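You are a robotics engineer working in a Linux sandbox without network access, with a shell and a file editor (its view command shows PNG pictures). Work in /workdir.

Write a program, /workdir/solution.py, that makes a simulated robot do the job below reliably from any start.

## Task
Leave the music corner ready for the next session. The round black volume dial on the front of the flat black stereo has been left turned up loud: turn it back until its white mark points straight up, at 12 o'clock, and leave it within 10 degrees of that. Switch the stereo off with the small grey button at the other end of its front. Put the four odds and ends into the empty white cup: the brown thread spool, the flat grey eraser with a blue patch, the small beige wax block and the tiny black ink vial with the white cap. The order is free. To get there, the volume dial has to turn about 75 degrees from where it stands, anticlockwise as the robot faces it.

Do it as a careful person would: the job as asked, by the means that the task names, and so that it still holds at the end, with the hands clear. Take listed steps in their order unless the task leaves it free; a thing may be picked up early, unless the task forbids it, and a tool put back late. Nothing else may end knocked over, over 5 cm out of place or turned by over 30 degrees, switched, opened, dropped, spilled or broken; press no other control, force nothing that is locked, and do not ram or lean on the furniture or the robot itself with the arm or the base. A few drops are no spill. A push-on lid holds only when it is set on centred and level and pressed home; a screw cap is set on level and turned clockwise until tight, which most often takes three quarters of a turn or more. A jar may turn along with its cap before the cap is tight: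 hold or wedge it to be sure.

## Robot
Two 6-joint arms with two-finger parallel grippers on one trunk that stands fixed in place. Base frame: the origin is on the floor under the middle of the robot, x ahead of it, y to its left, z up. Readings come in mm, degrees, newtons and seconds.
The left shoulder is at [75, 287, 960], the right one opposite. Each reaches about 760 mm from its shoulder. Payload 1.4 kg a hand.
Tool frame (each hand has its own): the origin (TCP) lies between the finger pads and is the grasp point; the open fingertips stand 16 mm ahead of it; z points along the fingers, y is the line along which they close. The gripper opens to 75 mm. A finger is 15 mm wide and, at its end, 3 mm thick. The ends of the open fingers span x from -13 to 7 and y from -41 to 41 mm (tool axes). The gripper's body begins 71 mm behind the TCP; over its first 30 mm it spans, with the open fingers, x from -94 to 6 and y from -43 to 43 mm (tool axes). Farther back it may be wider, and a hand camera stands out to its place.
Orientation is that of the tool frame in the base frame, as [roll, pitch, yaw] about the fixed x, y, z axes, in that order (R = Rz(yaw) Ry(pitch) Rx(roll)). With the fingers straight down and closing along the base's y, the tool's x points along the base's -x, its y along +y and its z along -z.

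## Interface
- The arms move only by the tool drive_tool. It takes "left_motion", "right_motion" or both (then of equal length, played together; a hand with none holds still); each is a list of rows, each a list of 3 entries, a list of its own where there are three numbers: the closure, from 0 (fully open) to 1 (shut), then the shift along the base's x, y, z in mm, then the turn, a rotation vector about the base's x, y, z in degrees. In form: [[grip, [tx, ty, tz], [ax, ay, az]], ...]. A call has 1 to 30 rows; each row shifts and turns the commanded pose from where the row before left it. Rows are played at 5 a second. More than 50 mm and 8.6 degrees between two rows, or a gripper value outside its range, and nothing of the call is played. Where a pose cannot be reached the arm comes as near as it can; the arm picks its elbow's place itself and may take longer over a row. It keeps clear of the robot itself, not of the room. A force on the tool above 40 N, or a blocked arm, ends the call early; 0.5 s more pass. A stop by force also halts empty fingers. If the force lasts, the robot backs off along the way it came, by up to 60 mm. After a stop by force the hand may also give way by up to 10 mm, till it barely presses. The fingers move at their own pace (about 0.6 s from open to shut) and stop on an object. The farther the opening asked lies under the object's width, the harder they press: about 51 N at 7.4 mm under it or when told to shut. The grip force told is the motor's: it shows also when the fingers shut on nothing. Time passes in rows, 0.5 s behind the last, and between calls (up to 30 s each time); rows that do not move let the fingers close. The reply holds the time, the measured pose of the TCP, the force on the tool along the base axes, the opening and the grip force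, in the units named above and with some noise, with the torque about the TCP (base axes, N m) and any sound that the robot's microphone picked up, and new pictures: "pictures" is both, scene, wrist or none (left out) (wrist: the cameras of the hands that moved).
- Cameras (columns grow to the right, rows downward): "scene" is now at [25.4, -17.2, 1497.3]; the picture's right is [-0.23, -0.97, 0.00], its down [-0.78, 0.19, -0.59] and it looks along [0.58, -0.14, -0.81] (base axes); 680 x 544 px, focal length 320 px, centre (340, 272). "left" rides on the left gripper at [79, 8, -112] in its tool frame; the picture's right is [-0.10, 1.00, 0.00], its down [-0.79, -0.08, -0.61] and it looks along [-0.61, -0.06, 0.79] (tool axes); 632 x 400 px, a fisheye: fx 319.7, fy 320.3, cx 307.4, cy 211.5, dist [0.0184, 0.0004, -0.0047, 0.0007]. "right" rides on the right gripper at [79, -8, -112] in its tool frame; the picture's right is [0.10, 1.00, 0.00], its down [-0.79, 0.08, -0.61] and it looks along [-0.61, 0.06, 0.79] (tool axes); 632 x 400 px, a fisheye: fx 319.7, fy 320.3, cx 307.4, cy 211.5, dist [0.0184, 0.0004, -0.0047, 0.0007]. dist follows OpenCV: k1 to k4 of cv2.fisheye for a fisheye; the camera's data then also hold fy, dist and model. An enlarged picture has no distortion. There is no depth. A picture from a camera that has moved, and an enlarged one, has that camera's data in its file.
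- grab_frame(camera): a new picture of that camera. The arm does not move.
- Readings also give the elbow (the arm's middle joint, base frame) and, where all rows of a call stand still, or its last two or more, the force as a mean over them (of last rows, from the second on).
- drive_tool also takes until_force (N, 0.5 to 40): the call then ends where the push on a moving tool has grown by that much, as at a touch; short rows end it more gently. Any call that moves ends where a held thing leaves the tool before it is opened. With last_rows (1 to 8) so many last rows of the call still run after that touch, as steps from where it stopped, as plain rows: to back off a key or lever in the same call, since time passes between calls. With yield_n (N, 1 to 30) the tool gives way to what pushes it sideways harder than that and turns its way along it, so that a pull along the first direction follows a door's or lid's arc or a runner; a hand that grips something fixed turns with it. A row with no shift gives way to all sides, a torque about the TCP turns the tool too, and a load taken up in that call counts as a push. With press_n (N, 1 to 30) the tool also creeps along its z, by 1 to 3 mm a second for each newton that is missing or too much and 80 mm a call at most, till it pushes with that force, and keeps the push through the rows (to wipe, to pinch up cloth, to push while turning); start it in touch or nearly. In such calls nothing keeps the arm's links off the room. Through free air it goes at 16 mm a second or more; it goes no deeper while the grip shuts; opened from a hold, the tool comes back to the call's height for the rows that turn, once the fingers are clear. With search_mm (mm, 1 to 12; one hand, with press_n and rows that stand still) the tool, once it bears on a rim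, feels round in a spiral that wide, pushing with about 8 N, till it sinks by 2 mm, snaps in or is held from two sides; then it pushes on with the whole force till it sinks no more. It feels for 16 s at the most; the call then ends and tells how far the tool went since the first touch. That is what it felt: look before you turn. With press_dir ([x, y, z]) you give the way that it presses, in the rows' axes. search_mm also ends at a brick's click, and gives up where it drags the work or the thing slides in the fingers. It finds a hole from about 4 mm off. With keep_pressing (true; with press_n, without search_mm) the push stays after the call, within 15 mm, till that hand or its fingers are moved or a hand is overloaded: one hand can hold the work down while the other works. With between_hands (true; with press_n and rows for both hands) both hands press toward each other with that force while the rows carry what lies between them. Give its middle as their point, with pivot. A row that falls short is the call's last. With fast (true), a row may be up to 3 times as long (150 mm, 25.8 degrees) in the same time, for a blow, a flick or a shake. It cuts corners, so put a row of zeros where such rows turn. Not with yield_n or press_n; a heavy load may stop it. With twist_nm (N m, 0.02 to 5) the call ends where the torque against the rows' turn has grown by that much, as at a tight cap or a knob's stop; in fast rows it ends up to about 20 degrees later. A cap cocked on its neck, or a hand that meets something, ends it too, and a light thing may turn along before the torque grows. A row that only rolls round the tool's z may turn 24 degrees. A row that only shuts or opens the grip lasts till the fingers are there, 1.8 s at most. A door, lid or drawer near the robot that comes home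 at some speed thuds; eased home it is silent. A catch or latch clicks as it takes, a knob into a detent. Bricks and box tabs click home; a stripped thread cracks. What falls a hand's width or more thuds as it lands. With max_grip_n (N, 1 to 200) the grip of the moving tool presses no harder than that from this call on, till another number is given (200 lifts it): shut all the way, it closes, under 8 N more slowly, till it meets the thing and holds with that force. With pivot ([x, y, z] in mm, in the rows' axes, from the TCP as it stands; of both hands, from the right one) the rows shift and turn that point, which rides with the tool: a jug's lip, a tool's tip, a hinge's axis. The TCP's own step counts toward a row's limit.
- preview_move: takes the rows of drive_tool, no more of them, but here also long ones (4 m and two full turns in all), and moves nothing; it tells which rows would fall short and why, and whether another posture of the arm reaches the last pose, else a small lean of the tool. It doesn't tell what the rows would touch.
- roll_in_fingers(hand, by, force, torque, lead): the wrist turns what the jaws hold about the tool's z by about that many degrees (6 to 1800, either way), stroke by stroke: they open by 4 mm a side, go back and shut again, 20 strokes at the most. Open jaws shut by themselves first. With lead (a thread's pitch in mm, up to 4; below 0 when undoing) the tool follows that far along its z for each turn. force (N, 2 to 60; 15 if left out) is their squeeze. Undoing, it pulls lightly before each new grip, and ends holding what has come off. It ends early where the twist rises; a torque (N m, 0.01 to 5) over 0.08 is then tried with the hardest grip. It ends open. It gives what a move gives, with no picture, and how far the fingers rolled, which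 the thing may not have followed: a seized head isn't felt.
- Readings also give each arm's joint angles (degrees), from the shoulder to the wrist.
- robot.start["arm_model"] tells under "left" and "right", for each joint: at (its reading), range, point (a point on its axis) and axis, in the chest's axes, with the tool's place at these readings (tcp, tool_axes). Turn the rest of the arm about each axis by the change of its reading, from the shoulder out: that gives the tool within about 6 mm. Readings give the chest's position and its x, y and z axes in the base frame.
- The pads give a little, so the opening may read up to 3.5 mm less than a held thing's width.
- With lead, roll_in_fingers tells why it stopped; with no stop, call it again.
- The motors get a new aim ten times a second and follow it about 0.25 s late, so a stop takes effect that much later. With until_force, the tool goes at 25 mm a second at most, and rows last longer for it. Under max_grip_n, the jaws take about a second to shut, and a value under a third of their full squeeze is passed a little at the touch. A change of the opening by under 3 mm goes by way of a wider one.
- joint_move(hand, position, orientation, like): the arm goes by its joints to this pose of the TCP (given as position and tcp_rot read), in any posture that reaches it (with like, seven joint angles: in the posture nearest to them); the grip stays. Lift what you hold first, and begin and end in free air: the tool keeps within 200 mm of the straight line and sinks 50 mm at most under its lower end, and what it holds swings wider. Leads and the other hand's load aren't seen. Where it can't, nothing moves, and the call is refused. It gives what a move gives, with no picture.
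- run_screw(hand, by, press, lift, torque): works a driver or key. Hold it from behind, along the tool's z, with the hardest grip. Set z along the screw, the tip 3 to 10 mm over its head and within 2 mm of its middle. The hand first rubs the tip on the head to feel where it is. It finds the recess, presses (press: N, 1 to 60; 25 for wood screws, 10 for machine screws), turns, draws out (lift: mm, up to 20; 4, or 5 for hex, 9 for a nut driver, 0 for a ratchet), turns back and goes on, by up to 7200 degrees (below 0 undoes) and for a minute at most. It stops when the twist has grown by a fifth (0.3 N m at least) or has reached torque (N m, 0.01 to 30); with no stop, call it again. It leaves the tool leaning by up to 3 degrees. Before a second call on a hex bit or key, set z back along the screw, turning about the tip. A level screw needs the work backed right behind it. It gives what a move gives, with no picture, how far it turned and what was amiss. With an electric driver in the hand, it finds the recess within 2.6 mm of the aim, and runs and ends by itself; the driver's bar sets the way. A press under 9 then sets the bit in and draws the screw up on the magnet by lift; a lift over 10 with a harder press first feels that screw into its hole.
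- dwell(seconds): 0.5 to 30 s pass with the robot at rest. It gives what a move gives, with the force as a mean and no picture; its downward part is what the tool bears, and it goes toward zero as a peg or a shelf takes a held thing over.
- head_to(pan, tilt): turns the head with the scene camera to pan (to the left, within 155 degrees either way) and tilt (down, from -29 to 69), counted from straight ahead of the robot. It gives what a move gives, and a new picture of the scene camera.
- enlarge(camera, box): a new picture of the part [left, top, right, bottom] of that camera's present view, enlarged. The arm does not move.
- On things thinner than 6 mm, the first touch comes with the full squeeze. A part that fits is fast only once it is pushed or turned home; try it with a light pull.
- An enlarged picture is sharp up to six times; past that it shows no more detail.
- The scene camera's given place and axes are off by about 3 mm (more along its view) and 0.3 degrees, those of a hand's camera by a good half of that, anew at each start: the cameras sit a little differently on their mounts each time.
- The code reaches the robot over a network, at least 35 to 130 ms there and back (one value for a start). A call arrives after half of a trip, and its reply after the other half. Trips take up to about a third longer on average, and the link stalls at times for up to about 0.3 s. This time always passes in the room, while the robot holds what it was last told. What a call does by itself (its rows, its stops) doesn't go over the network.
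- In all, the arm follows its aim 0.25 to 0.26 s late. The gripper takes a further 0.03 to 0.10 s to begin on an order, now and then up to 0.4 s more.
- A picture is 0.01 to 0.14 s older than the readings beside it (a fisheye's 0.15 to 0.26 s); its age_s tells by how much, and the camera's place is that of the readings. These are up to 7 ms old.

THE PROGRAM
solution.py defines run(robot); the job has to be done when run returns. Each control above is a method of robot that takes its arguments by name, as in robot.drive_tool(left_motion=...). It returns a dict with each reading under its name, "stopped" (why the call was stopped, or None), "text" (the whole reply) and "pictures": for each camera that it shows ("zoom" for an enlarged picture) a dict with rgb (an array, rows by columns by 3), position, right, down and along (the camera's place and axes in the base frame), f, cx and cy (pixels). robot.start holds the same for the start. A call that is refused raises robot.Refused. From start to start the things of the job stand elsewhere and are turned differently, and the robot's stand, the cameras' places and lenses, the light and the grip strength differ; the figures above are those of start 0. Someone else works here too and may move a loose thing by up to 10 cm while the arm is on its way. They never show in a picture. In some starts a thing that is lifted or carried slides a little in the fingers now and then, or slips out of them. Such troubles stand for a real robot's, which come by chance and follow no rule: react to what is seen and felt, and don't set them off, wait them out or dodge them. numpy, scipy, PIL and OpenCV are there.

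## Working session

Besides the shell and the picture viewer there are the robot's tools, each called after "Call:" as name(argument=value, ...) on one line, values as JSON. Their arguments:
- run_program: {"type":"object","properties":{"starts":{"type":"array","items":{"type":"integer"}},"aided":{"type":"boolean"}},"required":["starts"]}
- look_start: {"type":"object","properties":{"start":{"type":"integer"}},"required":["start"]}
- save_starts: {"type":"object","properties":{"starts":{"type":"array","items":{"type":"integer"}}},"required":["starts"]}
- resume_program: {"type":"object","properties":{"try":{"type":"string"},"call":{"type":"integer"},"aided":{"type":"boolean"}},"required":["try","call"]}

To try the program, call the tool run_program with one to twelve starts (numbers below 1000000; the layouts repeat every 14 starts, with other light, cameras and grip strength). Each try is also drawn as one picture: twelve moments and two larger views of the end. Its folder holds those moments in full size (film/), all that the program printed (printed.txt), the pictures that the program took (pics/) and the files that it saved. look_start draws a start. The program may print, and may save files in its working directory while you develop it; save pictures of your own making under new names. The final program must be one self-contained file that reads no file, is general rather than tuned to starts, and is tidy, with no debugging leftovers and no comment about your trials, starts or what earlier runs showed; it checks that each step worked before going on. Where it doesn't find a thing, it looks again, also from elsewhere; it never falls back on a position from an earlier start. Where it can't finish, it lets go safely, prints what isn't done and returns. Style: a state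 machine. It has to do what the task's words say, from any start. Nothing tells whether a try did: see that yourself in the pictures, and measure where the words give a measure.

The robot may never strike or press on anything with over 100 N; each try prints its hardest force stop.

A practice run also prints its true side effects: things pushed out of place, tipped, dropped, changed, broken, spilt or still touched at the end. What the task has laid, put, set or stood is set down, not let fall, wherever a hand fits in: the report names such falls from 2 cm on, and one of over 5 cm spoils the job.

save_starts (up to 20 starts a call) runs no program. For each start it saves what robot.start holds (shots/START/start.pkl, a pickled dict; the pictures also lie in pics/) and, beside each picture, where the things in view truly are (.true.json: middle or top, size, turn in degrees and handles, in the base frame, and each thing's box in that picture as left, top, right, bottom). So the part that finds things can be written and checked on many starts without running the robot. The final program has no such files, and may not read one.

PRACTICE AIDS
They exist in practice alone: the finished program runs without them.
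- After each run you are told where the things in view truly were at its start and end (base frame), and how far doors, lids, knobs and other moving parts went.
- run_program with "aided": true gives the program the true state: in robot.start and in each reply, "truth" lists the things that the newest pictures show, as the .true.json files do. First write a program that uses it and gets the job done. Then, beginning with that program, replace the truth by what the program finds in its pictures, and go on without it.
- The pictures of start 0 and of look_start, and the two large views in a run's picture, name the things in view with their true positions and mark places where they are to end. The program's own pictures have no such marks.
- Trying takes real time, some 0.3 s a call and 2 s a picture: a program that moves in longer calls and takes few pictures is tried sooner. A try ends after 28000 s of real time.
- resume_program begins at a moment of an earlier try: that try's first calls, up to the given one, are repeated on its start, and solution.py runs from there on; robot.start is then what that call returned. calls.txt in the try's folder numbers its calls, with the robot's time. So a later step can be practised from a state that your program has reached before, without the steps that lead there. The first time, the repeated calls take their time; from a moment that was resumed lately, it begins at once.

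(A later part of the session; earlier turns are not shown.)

View /workdir/dev/o.png

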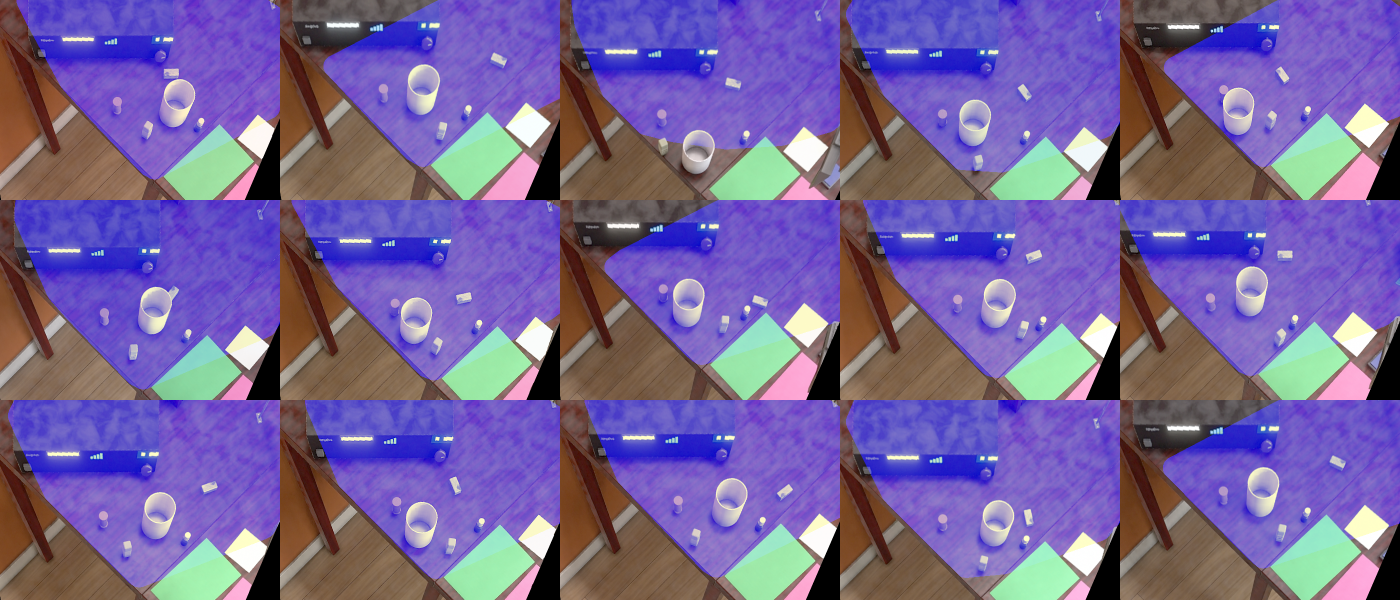

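```bash
cd /workdir; ls -la . parts dev runs; cat parts/p1_base.py
```

```text
.:
total 40
drwxr-xr-x  8 agent agent 4096 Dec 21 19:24 .
drwxr-xr-x 22 root  root  4096 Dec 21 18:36 ..
drwxr-xr-x  3 agent agent 4096 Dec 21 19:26 dev
drwxr-xr-x  2 agent agent 4096 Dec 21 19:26 parts
drwxr-xr-x  2 agent agent 4096 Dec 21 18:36 pics
drwxr-xr-x 21 agent agent 4096 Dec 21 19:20 runs
drwxr-xr-x 22 agent agent 4096 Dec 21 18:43 shots
-rw-r--r--  1 agent agent 1215 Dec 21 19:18 solution.py
drwxr-xr-x  3 agent agent 4096 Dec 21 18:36 start0

dev:
total 2260
drwxr-xr-x 3 agent agent    4096 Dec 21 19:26 .
drwxr-xr-x 8 agent agent    4096 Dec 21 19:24 ..
drwxr-xr-x 2 agent agent    4096 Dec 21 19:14 __pycache__
-rw-r--r-- 1 agent agent    1308 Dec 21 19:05 al.py
-rw-r--r-- 1 agent agent    3069 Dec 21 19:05 al2.py
-rwxr-xr-x 1 agent agent      57 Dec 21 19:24 build.sh
-rw-r--r-- 1 agent agent    3472 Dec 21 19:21 geo.py
-rw-r--r-- 1 agent agent     872 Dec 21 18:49 k.py
-rw-r--r-- 1 agent agent    4536 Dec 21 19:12 lib.py
-rw-r--r-- 1 agent agent 1220728 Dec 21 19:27 o.png
-rw-r--r-- 1 agent agent  971358 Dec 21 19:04 o2.png
-rw-r--r-- 1 agent agent   18498 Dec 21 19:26 sol.py
-rw-r--r-- 1 agent agent    1369 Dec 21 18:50 t1.py
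-rw-r--r-- 1 agent agent     666 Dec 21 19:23 t10.py
-rw-r--r-- 1 agent agent     725 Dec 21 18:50 t2.py
-rw-r--r-- 1 agent agent     823 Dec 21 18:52 t3.py
-rw-r--r-- 1 agent agent    1152 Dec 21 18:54 t4.py
-rw-r--r-- 1 agent agent    1507 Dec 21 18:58 t5.py
-rw-r--r-- 1 agent agent     458 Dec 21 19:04 t6.py
-rw-r--r-- 1 agent agent     832 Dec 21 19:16 t7.py
-rw-r--r-- 1 agent agent     507 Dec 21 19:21 t8.py
-rw-r--r-- 1 agent agent    1169 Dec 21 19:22 t9.py
-rw-r--r-- 1 agent agent    1665 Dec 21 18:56 truecam.py
-rw-r--r-- 1 agent agent    1249 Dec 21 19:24 v1.py
-rw-r--r-- 1 agent agent     831 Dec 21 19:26 v2.py

parts:
total 32
drwxr-xr-x 2 agent agent 4096 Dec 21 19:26 .
drwxr-xr-x 8 agent agent 4096 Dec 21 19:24 ..
-rw-r--r-- 1 agent agent 3991 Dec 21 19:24 p1_base.py
-rw-r--r-- 1 agent agent 8829 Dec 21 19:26 p2_vision.py
-rw-r--r-- 1 agent agent 5678 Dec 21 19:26 p3_desk.py

runs:
total 84
drwxr-xr-x 21 agent agent 4096 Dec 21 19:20 .
drwxr-xr-x  8 agent agent 4096 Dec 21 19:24 ..
drwxr-xr-x  3 agent agent 4096 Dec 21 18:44 002_start1
drwxr-xr-x  4 agent agent 4096 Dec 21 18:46 003_start0
drwxr-xr-x  4 agent agent 4096 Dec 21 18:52 004_start0
drwxr-xr-x  4 agent agent 4096 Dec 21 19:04 005_start0
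drwxr-xr-x  4 agent agent 4096 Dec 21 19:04 005_start10
drwxr-xr-x  4 agent agent 4096 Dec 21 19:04 005_start15
drwxr-xr-x  4 agent agent 4096 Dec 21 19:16 006_start1
drwxr-xr-x  4 agent agent 4096 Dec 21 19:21 007_start30
drwxr-xr-x  4 agent agent 4096 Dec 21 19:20 007_start31
drwxr-xr-x  4 agent agent 4096 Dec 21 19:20 007_start32
drwxr-xr-x  4 agent agent 4096 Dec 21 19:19 007_start33
drwxr-xr-x  4 agent agent 4096 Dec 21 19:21 007_start34
drwxr-xr-x  4 agent agent 4096 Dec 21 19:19 007_start35
drwxr-xr-x  4 agent agent 4096 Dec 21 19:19 007_start36
drwxr-xr-x  4 agent agent 4096 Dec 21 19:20 007_start37
drwxr-xr-x  4 agent agent 4096 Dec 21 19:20 007_start39
drwxr-xr-x  4 agent agent 4096 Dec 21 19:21 007_start40
drwxr-xr-x  4 agent agent 4096 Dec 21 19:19 007_start41
drwxr-xr-x  4 agent agent 4096 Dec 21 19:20 007_start52
import itertools
from dataclasses import dataclass

import cv2
import numpy as np
from scipy.spatial.transform import Rotation

# Lengths are in mm, angles in degrees, all in the base frame unless said otherwise.
X, Y, Z = np.eye(3)
DESK = 760.0
WORK_AREA = (300.0, 900.0, -520.0, 320.0)  # x and y limits of the part of the desk that is searched

CUP_R, CUP_INNER_R, CUP_H, CUP_FLOOR = 42.0, 38.5, 72.0, 6.0
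STEREO_W, STEREO_D, STEREO_H = 400.0, 260.0, 72.0
# Places on the stereo: depth behind its front, to the left of its middle, above the desk.
DIAL_AT, DIAL_R = np.array([-11.0, -171.0, 26.0]), 16.0
BUTTON_AT = np.array([-5.0, 174.0, 26.0])


def turn(vector):
    """Rotation matrices of rotation vectors."""
    return Rotation.from_rotvec(vector, degrees=True).as_matrix()


def spin(axis, angles):
    return turn(np.multiply.outer(np.asarray(angles, float), axis))


def rotvec(matrix):
    return Rotation.from_matrix(matrix).as_rotvec(degrees=True)


def norm(v):
    return np.linalg.norm(v, axis=-1)


def unit(v):
    return v / norm(v)[..., None]


def dot(a, b):
    return (a * b).sum(-1)


def heading(v):
    return np.degrees(np.arctan2(v[..., 1], v[..., 0]))


def grid(*values):
    return np.array(list(itertools.product(*values)), float)


def rings(*sections):
    """Points of a round body, from its (radius, height) sections."""
    angles = np.arange(24) * np.pi / 12
    return np.array([(r * np.cos(a), r * np.sin(a), z) for r, z in sections for a in angles])


def block(size, bevel):
    """Points of a block with bevelled edges."""
    half = np.array(size) / 2
    return np.vstack([grid((-1, 1), (-1, 1), (-1, 1)) * (half - bevel * (1 - axis)) for axis in np.eye(3)])


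# ---------------------------------------------------------------- the things

@dataclass
class Kind:
    size: tuple   # along its own x, y and z
    parts: tuple  # (colour, points about its middle) of each convex part
    rests: tuple  # (its own direction that points up, turns about the vertical worth trying)
    round: bool = False


HALF_TURN, FULL_TURN = range(0, 180, 15), range(0, 360, 20)
KINDS = {
    "cup": Kind((84, 84, 72), (("white", rings((39, -36), (CUP_R, -30), (CUP_R, 36))),), ((Z, (0,)),), True),
    "wax": Kind((22, 22, 47), (("beige", block((22, 22, 47), 2.0)),),
                ((Z, range(0, 90, 15)), (X, HALF_TURN))),
    "spool": Kind((26, 26, 36), (("brown", rings((12.5, -18), (12.5, 18))),),
                  ((Z, (0,)), (X, HALF_TURN)), True),
    "vial": Kind((22, 22, 37), (("black", rings((11, -18.5), (11, 5), (7, 10.5))),
                                ("cap", rings((8.5, 10.5), (8.5, 18.5)))),
                 ((Z, (0,)), (X, FULL_TURN), (-Z, (0,))), True),
    "eraser": Kind((22, 45, 12), (("lilac", block((22, 45, 12), 1.0)),),
                   ((Z, HALF_TURN), (X, HALF_TURN), (Y, HALF_TURN))),
    "stereo": Kind((0, STEREO_W, STEREO_H), (("panel", block((0, STEREO_W, STEREO_H), 0)),),
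                   ((Z, range(-45, 46, 5)),)),
}
ODDS = ("wax", "spool", "vial", "eraser")


@dataclass
class Thing:
    name: str
    pos: np.ndarray
    rot: np.ndarray
    score: float = 0.0

    @property
    def kind(self):
        return KINDS[self.name]

    @property
    def points(self):
        return self.pos + np.vstack([points for _, points in self.kind.parts]) @ self.rot.T

    @property
    def upright(self):
        return abs(self.rot[2, 2]) > 0.7

    def moved(self, shift=0.0, by=0.0):
        return Thing(self.name, self.pos + shift, spin(Z, by) @ self.rot, self.score)

    def place(self, offset):
        """A place given on the thing, its height counted from the desk."""
        return np.array([*self.pos[:2], DESK]) + self.rot @ offset


def resting(name, up, yaw):
    """The thing at rest on the desk with its own direction `up` pointing up, at x = y = 0."""
    lay = Rotation.align_vectors([Z], [up])[0].as_matrix()
    return Thing(name, Z * (DESK + abs(up @ KINDS[name].size) / 2), spin(Z, yaw) @ lay)
```

```bash
cd /workdir; cat parts/p2_vision.py; cat parts/p3_desk.py
```

```text
# ---------------------------------------------------------------- seeing

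# Ranges of log brightness, log red/green and log blue/green, each counted from the desk's own colour.
COLOURS = {
    "desk": ((-0.9, 0.5), (-0.25, 0.5), (-0.085, 0.12)),
    "white": ((0.25, 3.0), (-0.60, -0.17), (-0.05, 0.30)),
    "cap": ((0.65, 3.0), (-0.60, -0.17), (-0.08, 0.12)),
    "beige": ((0.25, 2.0), (-0.62, -0.20), (-0.40, -0.06)),
    "brown": ((-0.05, 1.3), (-0.22, 0.15), (-0.34, -0.075)),
    "lilac": ((0.25, 2.0), (-0.62, -0.17), (0.11, 1.0)),
    "black": ((-1.6, 0.55), (-0.62, -0.22), (-0.12, 0.25)),
    "panel": ((-2.0, -0.30), (-0.80, -0.12), (-0.12, 2.0)),
}
COLOUR_EDGE = (0.20, 0.08, 0.05)


class View:
    """A picture with its camera."""

    def __init__(self, picture):
        self.rgb = picture["rgb"].astype(np.float32)
        self.pos = np.array(picture["position"], float)
        self.rot = np.array([picture["right"], picture["down"], picture["along"]], float).T
        self.focal = np.array([picture["f"], picture.get("fy", picture["f"])], float)
        self.centre = np.array([picture["cx"], picture["cy"]], float) - 0.5
        self.dist = picture["dist"] if picture.get("model") == "fisheye" else None
        self.clear = np.ones(self.rgb.shape[:2], np.float32)  # 0 where the hand is in the way
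        self._tones, self._colours = None, {}

    def _fisheye(self, angle):
        return 1 + sum(k * angle ** (2 * i + 2) for i, k in enumerate(self.dist))

    def project(self, points):
        local = (np.asarray(points, float) - self.pos) @ self.rot
        if self.dist is None:
            scale = 1 / np.maximum(local[..., 2], 1.0)
        else:
            off = norm(local[..., :2]) + 1e-9
            angle = np.minimum(np.arctan2(off, local[..., 2]), 1.6)
            scale = angle * self._fisheye(angle) / off
        return self.centre + self.focal * local[..., :2] * scale[..., None]

    def rays(self, pixels):
        xy = (np.asarray(pixels, float) - self.centre) / self.focal
        if self.dist is None:
            return unit(np.concatenate([xy, np.ones_like(xy[..., :1])], -1)) @ self.rot.T
        bent = norm(xy)[..., None] + 1e-9
        angle = bent
        for _ in range(5):
            angle = bent / self._fisheye(angle)
        return np.concatenate([np.sin(angle) * xy / bent, np.cos(angle)], -1) @ self.rot.T

    def hit(self, pixels, point, normal=Z):
        """Where the pixels' rays meet a plane."""
        rays = self.rays(pixels)
        return self.pos + rays * (((point - self.pos) @ normal) / (rays @ normal))[..., None]

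    def sample(self, image, points):
        """An image's values at a 2-D array of places in the room; 0 outside the picture."""
        return cv2.remap(image, self.project(points).astype(np.float32), None, cv2.INTER_LINEAR)

    def outline(self, points, origin=(0, 0), shape=None):
        """Mask of a convex body's outline in a window of the picture."""
        mask = np.zeros(shape or self.clear.shape, np.uint8)
        pixels = np.clip(self.project(points) - origin, -3000, 3000)
        cv2.fillConvexPoly(mask, cv2.convexHull(np.round(pixels * 16).astype(np.int32)), 1, shift=4)
        return mask.astype(np.float32)

    @property
    def tones(self):
        """Log brightness and hues, counted from the desk's, which takes out exposure and colour cast."""
        if self._tones is None:
            r, g, b = np.log(cv2.GaussianBlur(self.rgb, (0, 0), 0.8) + 6).transpose(2, 0, 1)
            tones = np.dstack([g, r - g, b - g])
            x0, x1, y0, y1 = WORK_AREA
            places = grid(np.arange(x0, x1, 5), np.arange(y0, y1, 5), [DESK])[None]
            seen = self.sample(tones, places)[self.sample(self.clear, places) > 0.99]
            wood = seen[(seen[:, 1] > 0.2) & (seen[:, 1] < 0.75) & (np.abs(seen[:, 2] + 0.05) < 0.14)]
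            self._tones = tones - np.median(wood if len(wood) > 20 else tones.reshape(-1, 3), 0)
        return self._tones

    def colour(self, name):
        """How well each pixel has that colour, from 0 to 1."""
        if name not in self._colours:
            low, high = np.array(COLOURS[name], np.float32).T
            inside = np.minimum(self.tones - low, high - self.tones) / np.float32(COLOUR_EDGE)
            self._colours[name] = np.clip(inside + 0.5, 0, 1).min(-1)
        return self._colours[name]


def climb(score, start, steps, rounds=4):
    """Pattern search for the values with the highest score; a step of 0 holds a value."""
    best, steps = np.array(start, float), np.diag(np.array(steps, float))
    top = score(best)
    for _ in range(rounds):
        for _ in range(8):
            before = top
            for step in (s * sign for s in steps if s.any() for sign in (1, -1)):
                value = score(best + step)
                if value > top:
                    best, top = best + step, value
            if top == before:
                break
        steps /= 2
    return best, top


def visible(view, hiders):
    known = view.clear.copy()
    for hider in hiders:
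        known *= 1 - cv2.dilate(view.outline(hider.points), np.ones((5, 5), np.uint8))
    return known


def overlap(view, thing, known, margin=0.22):
    """How well the thing's outline and colours match the picture, from 0 to 1."""
    pixels = view.project(thing.points)
    pad = margin * np.ptp(pixels, axis=0).min() + 2
    x0, y0 = np.maximum(pixels.min(0) - pad, 0).astype(int)
    x1, y1 = np.minimum(pixels.max(0) + pad, known.shape[::-1]).astype(int)
    if min(x1 - x0, y1 - y0) < 4:
        return 0.0
    window = np.s_[y0:y1, x0:x1]
    known = known[window]
    if thing.name == "cup":
        known = known * (1 - view.outline(thing.pos + rings((CUP_R - 8, CUP_H / 2)), (x0, y0), known.shape))
    parts = sorted(((colour, thing.pos + points @ thing.rot.T) for colour, points in thing.kind.parts),
                   key=lambda part: norm(part[1].mean(0) - view.pos))
    covered, scores = np.zeros_like(known), []
    for colour, points in parts:
        mask = view.outline(points, (x0, y0), known.shape) * (1 - covered)
        covered += mask
        shown = view.colour(colour)[window] * known
        both, mine = (shown * mask).sum(), (mask * known).sum()
        stray = (shown * (1 - mask)).sum() * (0.25 if colour == "black" else 1.0)
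        scores.append(both / (mine + stray + 1e-6))
    whole = cv2.contourArea(cv2.convexHull(pixels.astype(np.float32)))
    in_sight = (covered * known).sum() / (whole + 1e-6)
    return float(np.prod(scores) ** (1 / len(scores)) * min(1.0, in_sight / 0.35) * min(1.0, 0.8 + 0.3 * in_sight))


def fit(view, thing, known, step=4.0):
    """The thing shifted and turned on the desk to where it matches the picture best."""
    turns = 0 if thing.kind.round and thing.upright else 2.0 if thing.name == "stereo" else 10.0
    best, top = climb(lambda v: overlap(view, thing.moved(np.array([v[0], v[1], 0]), v[2]), known),
                      (0, 0, 0), (step, step, turns), rounds=5)
    found = thing.moved(np.array([best[0], best[1], 0]), best[2])
    found.score = top
    return found


def find(view, name, hiders=(), least=0.55):
    """The best match for a thing anywhere on the desk, however it rests; None if there is none."""
    kind, known = KINDS[name], visible(view, hiders)
    colour, part = kind.parts[-1]
    mask = (view.colour(colour) * known > 0.5).astype(np.uint8)
    mask = cv2.morphologyEx(mask, cv2.MORPH_CLOSE, np.ones((3, 3), np.uint8))
    mask = cv2.morphologyEx(mask, cv2.MORPH_OPEN, np.ones((5, 5), np.uint8))
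    _, _, stats, centres = cv2.connectedComponentsWithStats(mask)
    poses = [[resting(name, up, yaw) for yaw in yaws] for up, yaws in kind.rests]
    x0, x1, y0, y1 = WORK_AREA

    def put(pose, pixel):
        middle = pose.pos + pose.rot @ part.mean(0)
        return pose.moved(view.hit(pixel, middle) - middle)

    best = None
    for area, centre in zip(stats[1:, cv2.CC_STAT_AREA], centres[1:]):
        guess = put(poses[0][len(poses[0]) // 2], centre)
        if view.rays(centre)[2] > -0.15 or not (x0 < guess.pos[0] < x1 and y0 < guess.pos[1] < y1):
            continue
        if not 0.2 < area / (view.outline(guess.pos + part @ guess.rot.T).sum() + 1) < 3:
            continue
        for rank, rest in enumerate(poses):
            tries = sorted((put(pose, centre) for pose in rest), key=lambda t: -overlap(view, t, known))
            for thing in tries[:2]:
                if overlap(view, thing, known) > 0.4 * least:
                    thing = fit(view, thing, known, 8.0 if name in ("cup", "stereo") else 4.0)
                    thing.score -= 0.04 * rank
                    if best is None or thing.score > best.score:
                        best = thing
    return best if best is not None and best.score > least else None


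class DeskMap:
    """The desk seen from above: its extent, and its grain, by which a hand camera's true place is found."""
    CELL = 1.5

    def __init__(self, views):
        x0, x1, y0, y1 = WORK_AREA
        xs, ys = np.arange(x0, x1, self.CELL), np.arange(y0, y1, self.CELL)
        self.places = grid(xs, ys, [DESK]).reshape(len(xs), len(ys), 3)
        self.grain = np.zeros((len(xs), len(ys), 2), np.float32)
        wood = np.zeros(self.grain.shape[:2], np.float32)
        for view in views:
            grain, usable = self._grain(view, np.ones(wood.shape, bool))
            self.grain[usable] = grain[usable]
            wood = np.maximum(wood, view.sample(view.colour("desk") * view.clear, self.places))
        wood = (cv2.blur(wood, (9, 9)) > 0.6).astype(np.uint8)
        wood = cv2.morphologyEx(wood, cv2.MORPH_OPEN, cv2.getStructuringElement(cv2.MORPH_ELLIPSE, (45, 45)))
        self.top = np.zeros_like(wood)
        if wood.any():
            cv2.fillConvexPoly(self.top, cv2.convexHull(cv2.findNonZero(wood)), 1)

    def holds(self, points):
        """Whether the desk lies under these points."""
        cell = np.round((points[..., :2] - self.places[0, 0, :2]) / self.CELL).astype(int)
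        cell = np.clip(cell, 0, np.array(self.top.shape) - 1)
        return self.top[cell[..., 0], cell[..., 1]] > 0

    def _grain(self, view, usable):
        """The picture laid flat on the desk, with only its fine and faint pattern left."""
        logs = np.log(view.sample(cv2.GaussianBlur(view.rgb, (0, 0), 0.8), self.places) + 6)
        bands = np.dstack([logs[..., 0], logs[..., 1:].mean(-1)])
        usable = usable & (view.sample(view.clear, self.places) > 0.99)

        def smooth(image, sigma):
            weight = usable.astype(np.float32)
            return cv2.GaussianBlur(image * weight[..., None], (0, 0), sigma) / (
                cv2.GaussianBlur(weight, (0, 0), sigma)[..., None] + 1e-4)

        strong = np.abs(smooth(bands, 0.8) - smooth(bands, 4)).max(-1) > 0.26
        usable &= cv2.dilate(strong.astype(np.uint8), np.ones((5, 5), np.uint8)) == 0
        fine = smooth(bands, 0.8) - smooth(bands, 4)
        fine /= np.sqrt(smooth(fine ** 2, 10)) + 0.01
        return np.clip(fine, -2.5, 2.5) * usable[..., None], usable

    def _matches(self, view, reach, most=110):
        """Rays of the camera, in its own axes, and the places on the desk whose grain they show."""
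        towards = self.places - view.pos
        grain, usable = self._grain(view, (self.top > 0) & (norm(towards) < 420) & (unit(towards)[..., 2] < -0.22))
        half = 11
        edge = half + reach
        cover = cv2.blur(usable.astype(np.float32), (2 * half + 1,) * 2)
        cells = np.argwhere(cover[edge:-edge:6, edge:-edge:6] > 0.7) * 6 + edge
        seen, true = [], []
        for i, j in np.random.default_rng(0).permutation(cells)[:most]:
            match = sum(cv2.matchTemplate(self.grain[i - edge:i + edge + 1, j - edge:j + edge + 1, k],
                                          grain[i - half:i + half + 1, j - half:j + half + 1, k],
                                          cv2.TM_CCOEFF_NORMED) for k in (0, 1)) / 2
            a, b = np.unravel_index(match.argmax(), match.shape)
            if match[a, b] > 0.4 and 0 < min(a, b) and max(a, b) < 2 * reach:
                peak = [(lo - hi) / (2 * (lo - 2 * mid + hi) - 1e-9)
                        for lo, mid, hi in (match[a - 1:a + 2, b], match[a, b - 1:b + 2])]
                seen.append(self.places[i, j])
                true.append(self.places[i, j, :2] + (np.array([a, b]) - reach + peak) * self.CELL)
        return unit(np.reshape(seen, (-1, 3)) - view.pos) @ view.rot, np.array(true)

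    def locate(self, view, tcp):
        """Moves the view to its true place. Gives that turn about the TCP and that shift, or None."""
        pos, rot = view.pos, view.rot
        prior = np.diag(1 / np.array([3.0, 3.0, 3.0, 6.0, 6.0, 6.0]) ** 2)
        rng, error = np.random.default_rng(0), np.zeros(6)

        def camera(e):
            return tcp + e[3:] + turn(e[:3]) @ (pos - tcp), turn(e[:3]) @ rot

        def misses(e):
            at, axes = camera(e)
            down = rays @ axes.T
            return (at + down * (DESK - at[2]) / down[:, 2:])[:, :2] - true

        for reach, slack in ((22, 4.0), (6, 2.0), (3, 1.4)):
            rays, true = self._matches(view, reach)
            if len(rays) < 10:
                break
            miss = misses(error)
            slope = np.stack([(misses(error + 0.01 * axis) - miss) / 0.01 for axis in np.eye(6)], -1)
            trios = rng.integers(len(rays), size=(500, 3))
            rows, right = slope[trios].reshape(-1, 6, 6), miss[trios].reshape(-1, 6, 1)
            steps = -np.linalg.solve(rows.mT @ rows + prior, rows.mT @ right + (prior @ error)[:, None])[..., 0]
            left = norm(miss + np.einsum("nij,kj->kni", slope, steps))
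            error = error + steps[np.exp(-0.5 * (left / slack) ** 2).sum(1).argmax()]
            for _ in range(6):
                miss = misses(error)
                weighted = (slope / (1 + (2 * norm(miss) / slack) ** 2)[:, None, None] ** 2).reshape(-1, 6)
                error = error - np.linalg.solve(weighted.T @ slope.reshape(-1, 6) + prior,
                                                weighted.T @ miss.ravel() + prior @ error)
            view.pos, view.rot = camera(error)
        else:
            agree = (norm(misses(error)) < slack).sum()
            if agree >= max(12, 0.5 * len(rays)) and norm(error[:3]) < 13 and norm(error[3:]) < 25:
                return turn(error[:3]), error[3:]
        view.pos, view.rot = pos, rot
        return None
```

```bash
cd /workdir; cat dev/lib.py dev/geo.py dev/v1.py dev/v2.py; cat solution.py
```

```text
import numpy as np, cv2, pickle
from scipy.spatial.transform import Rotation as Rot
def rv(v): return Rot.from_rotvec(v,degrees=True).as_matrix()
def tov(R): return Rot.from_matrix(R).as_rotvec(degrees=True)
def unit(v): v=np.asarray(v,float); return v/np.linalg.norm(v,axis=-1,keepdims=True)
def pose(r,h): return np.array(r[h+'_position'],float), Rot.from_euler('xyz',r[h+'_tcp_rot'],degrees=True).as_matrix()
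BASE={'left':np.array([60,300,960.]),'right':np.array([60,-300,960.])}
LO=np.array([-148,-88,2,-88,2,-118.]);HI=np.array([173,118,175,88,178,118.])
L1,L2,L3,OFF=264.,252.24,73.9,np.degrees(np.arctan2(60,245))
def ik(h,p,R):
    """returns q(6), with nan if out of reach"""
    sg=1 if h=='right' else -1
    w=p+R@[-44,0,-166.4]-BASE[h]
    a=np.arctan2(w[1],w[0]); e=np.array([np.cos(a),np.sin(a),0]); n=np.array([-e[1],e[0],0]); Z=np.array([0,0,1.])
    z=R[:,2]; zi=unit(z-n*(z@n))
    w4=w-L3*zi-20*e
    r,hh=w4@e,w4[2]; d=np.hypot(r,hh)
    c=(d*d-L1*L1-L2*L2)/(2*L1*L2)
    if abs(c)>1: return np.full(6,np.nan)
    el=np.arccos(c); q2=np.arctan2(r,hh)-np.arctan2(L2*np.sin(el),L1+L2*np.cos(el))
    q3=np.degrees(el)+OFF; q2=np.degrees(q2)
    pitch=np.degrees(np.arctan2(zi@e,zi[2]))%360
    q4=pitch-q2-q3
    a5=np.cross(n,zi)
    q5=np.degrees(np.arcsin(np.clip(z@n,-1,1)))
    y0=np.cross(z,a5)
    q6=np.degrees(np.arctan2(R[:,0]@y0,R[:,0]@a5))
    return np.array([sg*np.degrees(a),q2,q3,q4,90-sg*q5,sg*q6])
def fk(h,q,links=False):
    sg=1 if h=='right' else -1
    R=rv([0,0,sg*q[0]]); p=BASE[h]+R@[20,0,0]; P=[p]
    R=R@rv([0,q[1],0]); p=p+R@[0,0,L1]; P.append(p)
    R=R@rv([0,q[2],0]); p=p+R@[-60,0,245]; P.append(p)
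    R=R@rv([0,q[3],0]); p=p+R@[0,0,L3]; P.append(p)
    R=R@rv([sg*(q[4]-90),0,0])@rv([0,0,sg*q[5]])
    p=p+R@[44,0,166.4]
    return (p,R,P) if links else (p,R)
def q6(r,h): q=r[h+'_joint angles']; return np.array(q[:2]+q[3:],float)
def orient(az,tilt,roll):
    """tool z leans by tilt from straight down toward azimuth az; roll about tool z"""
    return rv([0,0,az])@rv([0,180-tilt,0])@rv([0,0,roll])
def camR(c): return np.array([c['right'],c['down'],c['along']],float).T
def project(c,P,R=None,pos=None):
    R=camR(c) if R is None else R; pos=np.array(c['position']) if pos is None else pos
    X=(np.asarray(P,float)-pos)@R
    if c.get('model')=='fisheye':
        r=np.hypot(X[...,0],X[...,1])+1e-12; t=np.arctan2(r,X[...,2]); k=c['dist']
        td=t*(1+k[0]*t**2+k[1]*t**4+k[2]*t**6+k[3]*t**8)
        return np.stack([c['cx']+c['f']*td*X[...,0]/r,c['cy']+c['fy']*td*X[...,1]/r],-1)
    return np.stack([c['cx']+c['f']*X[...,0]/X[...,2],c['cy']+c.get('fy',c['f'])*X[...,1]/X[...,2]],-1)
def rays(c,uv,R=None):
    R=camR(c) if R is None else R
    uv=np.asarray(uv,float); x=(uv[...,0]-c['cx'])/c['f']; y=(uv[...,1]-c['cy'])/c.get('fy',c['f'])
    if c.get('model')=='fisheye':
        td=np.hypot(x,y)+1e-12; t=td.copy(); k=c['dist']
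        for _ in range(6): t=td/(1+k[0]*t**2+k[1]*t**4+k[2]*t**6+k[3]*t**8)
        d=np.stack([np.sin(t)*x/td,np.sin(t)*y/td,np.cos(t)],-1)
    else: d=unit(np.stack([x,y,np.ones_like(x)],-1))
    return d@R.T
def onplane(c,uv,axis,val):
    d=rays(c,uv); o=np.array(c['position']); t=(val-o[axis])/d[...,axis]; return o+d*t[...,None]
def ortho(c,x0,x1,y0,y1,z=760,s=1.):
    X,Y=np.meshgrid(np.arange(x1,x0,-s),np.arange(y1,y0,-s),indexing='ij')
    uv=project(c,np.stack([X,Y,np.full_like(X,z,dtype=float)],-1)).astype(np.float32)-0.5
    return cv2.remap(c['rgb'],uv[...,0],uv[...,1],cv2.INTER_LINEAR)
def save(n,im): cv2.imwrite(n,np.ascontiguousarray(im[...,::-1]) if im.ndim==3 else im)
def gam(im,g=0.55): return (255*(im/255.)**g).astype(np.uint8)
class Arm:
    def __init__(s,robot,h,log):
        s.robot,s.h,s.log=robot,h,log; s.p,s.R=pose(robot.start,h); s.g=0; s.r=robot.start
    def rows(s,p,R,g=None,step=40,astep=7):
        if g is not None: s.g=g
        dp=np.asarray(p,float)-s.p; dv=tov(R@s.R.T)
        n=int(max(1,np.ceil(np.linalg.norm(dp)/step),np.ceil(np.linalg.norm(dv)/astep)))
        s.p,s.R=np.asarray(p,float),R
        return [[s.g,(dp/n).tolist(),(dv/n).tolist()]]*n
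    def go(s,p,R,g=None,step=40,astep=7,**k):
        r=s.robot.drive_tool(**{s.h+'_motion':s.rows(p,R,g,step,astep)},**k); s.r=r; s.log.append(r)
        pp,RR=pose(r,s.h)
        s.log.append((s.h,s.p.copy(),s.R.copy())); print(s.h,'err',np.round(pp-s.p,1),np.round(tov(RR@s.R.T),1),'F',r[s.h+'_ft_force'],'q',r[s.h+'_joint angles'],r['stopped'],[l for l in r['text'].split('\n') if 'reach' in l or 'sound' in l])
        return r
from lib import *
import json
def layout(s):
    th={}
    for ss in (s%14,s%14+14):
        if ss>19: continue
        for c in ['scene','left','right']:
            for t in json.load(open(f'/workdir/shots/{ss}/pics/000_{c}.true.json'))['things']: th[t['name']]=t
    return th
def hand_pts(w,h='right'):
    P=[]
    for z in (16,10,3,-5,-13,-21,-30,-40,-50,-60,-71):
        xl=np.interp(-z,[-16,0,20,40,50,60,71],[-2,-14,-30,-48,-61,-86,-94])
        for x in np.linspace(xl,6,max(2,int((6-xl)/12)+2)):
            for s in (1,-1):
                P+=[(x,s*w/2,z),(x,s*(w/2+3+0.31*(16-z)),z)]
    nf=len(P)
    b=max(48,w/2+32)
    for x in np.linspace(-94,6,7):
        for y in np.linspace(-b,b,7):
            P+=[(x,y,-72),(x,y,-95)]
    for z in (-115,-135,-155,-180,-200):
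        for a in np.arange(0,6.28,0.52): P.append((-44+(29 if z>-150 else 36)*np.cos(a),(29 if z>-150 else 36)*np.sin(a),z))
    cy=-8 if h=='right' else 8
    for dx,dz in ((16,0),(-16,0),(0,16),(0,-16),(8,8),(-8,8),(8,-8)):
        for y in (-15,0,15): P.append((86+dx,cy+y,-121+dz))
    for x in range(-10,70,12): P.append((x,0,-118))
    return np.array(P,float),nf
def sbox(P,lo,hi):
    d=np.maximum(np.array(lo)-P,P-np.array(hi)); return np.linalg.norm(np.maximum(d,0),axis=-1)+np.minimum(d.max(-1),0)
def scyl(P,c,r,z0,z1):
    d=np.stack([np.hypot(P[...,0]-c[0],P[...,1]-c[1])-r,np.maximum(z0-P[...,2],P[...,2]-z1)],-1)
    return np.linalg.norm(np.maximum(d,0),axis=-1)+np.minimum(d.max(-1),0)
def ikv(h,p,R):
    sg=1 if h=='right' else -1
    w=p+R@np.array([-44,0,-166.4])-BASE[h]
    a=np.arctan2(w[...,1],w[...,0]); e=np.stack([np.cos(a),np.sin(a),0*a],-1); n=np.stack([-e[...,1],e[...,0],0*a],-1)
    dot=lambda a,b:(a*b).sum(-1)
    z=R[...,2]; zi=unit(z-n*dot(z,n)[...,None])
    w4=w-L3*zi-20*e
    r,hh=dot(w4,e),w4[...,2]; d=np.hypot(r,hh)
    c=(d*d-L1*L1-L2*L2)/(2*L1*L2)
    el=np.arccos(np.clip(c,-1,1)); q2=np.degrees(np.arctan2(r,hh)-np.arctan2(L2*np.sin(el),L1+L2*np.cos(el)))
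    q3=np.degrees(el)+OFF
    q4=np.degrees(np.arctan2(dot(zi,e),zi[...,2]))%360-q2-q3
    a5=np.cross(n,zi); q5=np.degrees(np.arcsin(np.clip(dot(z,n),-1,1))); y0=np.cross(z,a5)
    q6=np.degrees(np.arctan2(dot(R[...,0],y0),dot(R[...,0],a5)))
    return np.stack([sg*np.degrees(a),q2,q3,q4,90-sg*q5,sg*q6],-1), L1+L2-d
def grip_R(az,el,t):
    az,el,t=np.broadcast_arrays(az,el,t); z=0*az
    return rv(np.stack([z,z,az],-1))@rv(np.stack([el,z,z],-1))@rv(np.stack([z,180-t,z],-1))
def zoom_at(robot,c,P,k):
    u=project(c,P); w,h=340/k,272/k
    u=np.clip(u,[w,h],[680-w,544-h])
    return robot.enlarge(camera='scene',box=[round(u[0]-w),round(u[1]-h),round(u[0]+w),round(u[1]+h)])['pictures']['zoom']
def park(robot,L,A):
    L.go([240,340,970],orient(15,5,0)); A.go([240,-360,970],orient(-15,5,0))
import glob,os,re
def loadpic(f):
    c=json.load(open(f[:-4]+'.json')); c={k:(np.array(v) if isinstance(v,list) else v) for k,v in c.items()}
    c['rgb']=cv2.imread(f)[...,::-1].copy(); return c
def zooms(run): return [loadpic(f) for f in sorted(glob.glob(run+'/pics/*_zoom.png'))]
RUNS=sorted(glob.glob('/workdir/runs/005_*')+glob.glob('/workdir/runs/007_*'))
def startof(run): return int(re.search(r'start(\d+)',run).group(1))
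_lay=layout
def layout(s):
    th=_lay(s); D=np.array(th['volume dial']['centre'])
    th.setdefault('stereo power button',{'centre':list(D+[8.5,345,0])})
    th.setdefault('eraser',{'centre':[714.,-174,766],'yaw':0.,'size':[22,45,12]})
    return th
import geo, numpy as np, time, cv2
from sol import *
np.set_printoptions(precision=1,suppress=True,linewidth=200)
NM={'cup':'mixing cup','wax':'wax block','spool':'thread spool','vial':'ink vial','eraser':'eraser'}
for run in geo.RUNS:
    th=geo.layout(geo.startof(run)); v=View(geo.zooms(run)[1]); t0=time.time()
    cup=find(v,'cup'); F={'cup':cup}
    for n in ODDS: F[n]=find(v,n,[cup] if cup else [])
    st=find(View(geo.zooms(run)[0]),'stereo')
    E={n:(t.pos-th[NM[n]]['centre'])[:2] for n,t in F.items() if t}
    m=np.median(list(E.values()),0); line=f'{geo.startof(run)} {time.time()-t0:.1f}s {m} '
    for n,t in F.items():
        if not t: line+=f'| {n} NONE '; continue
        line+=f'| {n[:2]} {t.score:.2f} {E[n]-m}'+('' if t.upright else 'LYING')
        if n in('wax','eraser'): line+=' %.0f'%((heading(t.rot[:,0])-th[NM[n]]['yaw']+45)%90-45)
    if st: line+=f'| st {st.score:.2f} {(st.pos-th["volume dial"]["centre"]-[8,171,0])[:2]-m} {heading(st.rot[:,0]):.1f}'
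    print(line)
v=View(geo.zooms(geo.RUNS[5])[0])
ims=[v.rgb.astype(np.uint8)]+[(np.dstack([v.colour(c) for c in cs])*255).astype(np.uint8) for cs in (('brown','beige','lilac'),('white','black','panel'))]
geo.save('o.png',np.hstack([i[:450,:560] for i in ims]))
import geo, numpy as np, time, cv2, pickle, os
from sol import *
np.set_printoptions(precision=1,suppress=True,linewidth=200)
ims=[]
for run in geo.RUNS:
    Zs=geo.zooms(run); t=time.time(); dm=DeskMap([View(Zs[0]),View(Zs[1])]); t0=time.time()-t
    im=View(Zs[0]).sample(View(Zs[0]).rgb,dm.places).astype(np.uint8); im=geo.gam(im); im[...,2]=np.where(dm.top,200,im[...,2]); ims.append(cv2.resize(im[::-1,::-1],None,fx=.5,fy=.5))
    if not os.path.exists(run+'/out.pkl'): continue
    o=pickle.load(open(run+'/out.pkl','rb'))
    for n,h,r in o['views'][-3:]:
        t=time.time(); v=View(r['pictures'][h]); p,R=geo.pose(r,h); x=dm.locate(v,p)
        print(geo.startof(run),n[:5],'%.1fs'%(time.time()-t),x and (R.T@rotvec(x[0]),x[1]),end=' ')
    print()
geo.save('o.png',np.vstack([np.hstack(ims[i:i+5]) for i in (0,5,10)]))
import sys; sys.path.insert(0,'/workdir/dev')
from geo import *
np.set_printoptions(precision=1,suppress=True)
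def run(robot):
    so=sys.stdout; sys.stdout=open('log.txt','w')
    log=[robot.start]; out={}
    L=Arm(robot,'left',log); A=Arm(robot,'right',log)
    park(robot,L,A)
    r=robot.head_to(pan=-7,tilt=52); c=r['pictures']['scene']
    T={t['name']:t for t in r['truth']}
    out['truth']=T; out['scene']=c
    out['z2']=zoom_at(robot,c,[580,-70,760],c['f']**-1*700)
    out['z3']=zoom_at(robot,c,[570,-150,760],c['f']**-1*1150)
    out['dial']=zoom_at(robot,c,T['volume dial']['centre'],6)
    out['button']=zoom_at(robot,c,T['stereo power button']['centre'],6)
    out['z6']=zoom_at(robot,c,T['mixing cup']['centre'],6)
    out['views']=[]
    for n,tilt,daz in (('thread spool',36,0),('wax block',20,0),('ink vial',20,-30)):
        P=np.array(T[n]['centre']); az=np.degrees(np.arctan2(P[1]+300,P[0]-60))+daz
        R=grip_R(az,0,tilt)
        p=np.array([P[0],P[1],885])-[20*np.cos(np.radians(az)),20*np.sin(np.radians(az)),0]
        r=A.go(p,R,g=0.3); r=A.go(p,R,pictures='wrist'); out['views'].append((n,'right',r))
    pickle.dump(out,open('out.pkl','wb'))
    sys.stdout.close(); sys.stdout=so
```

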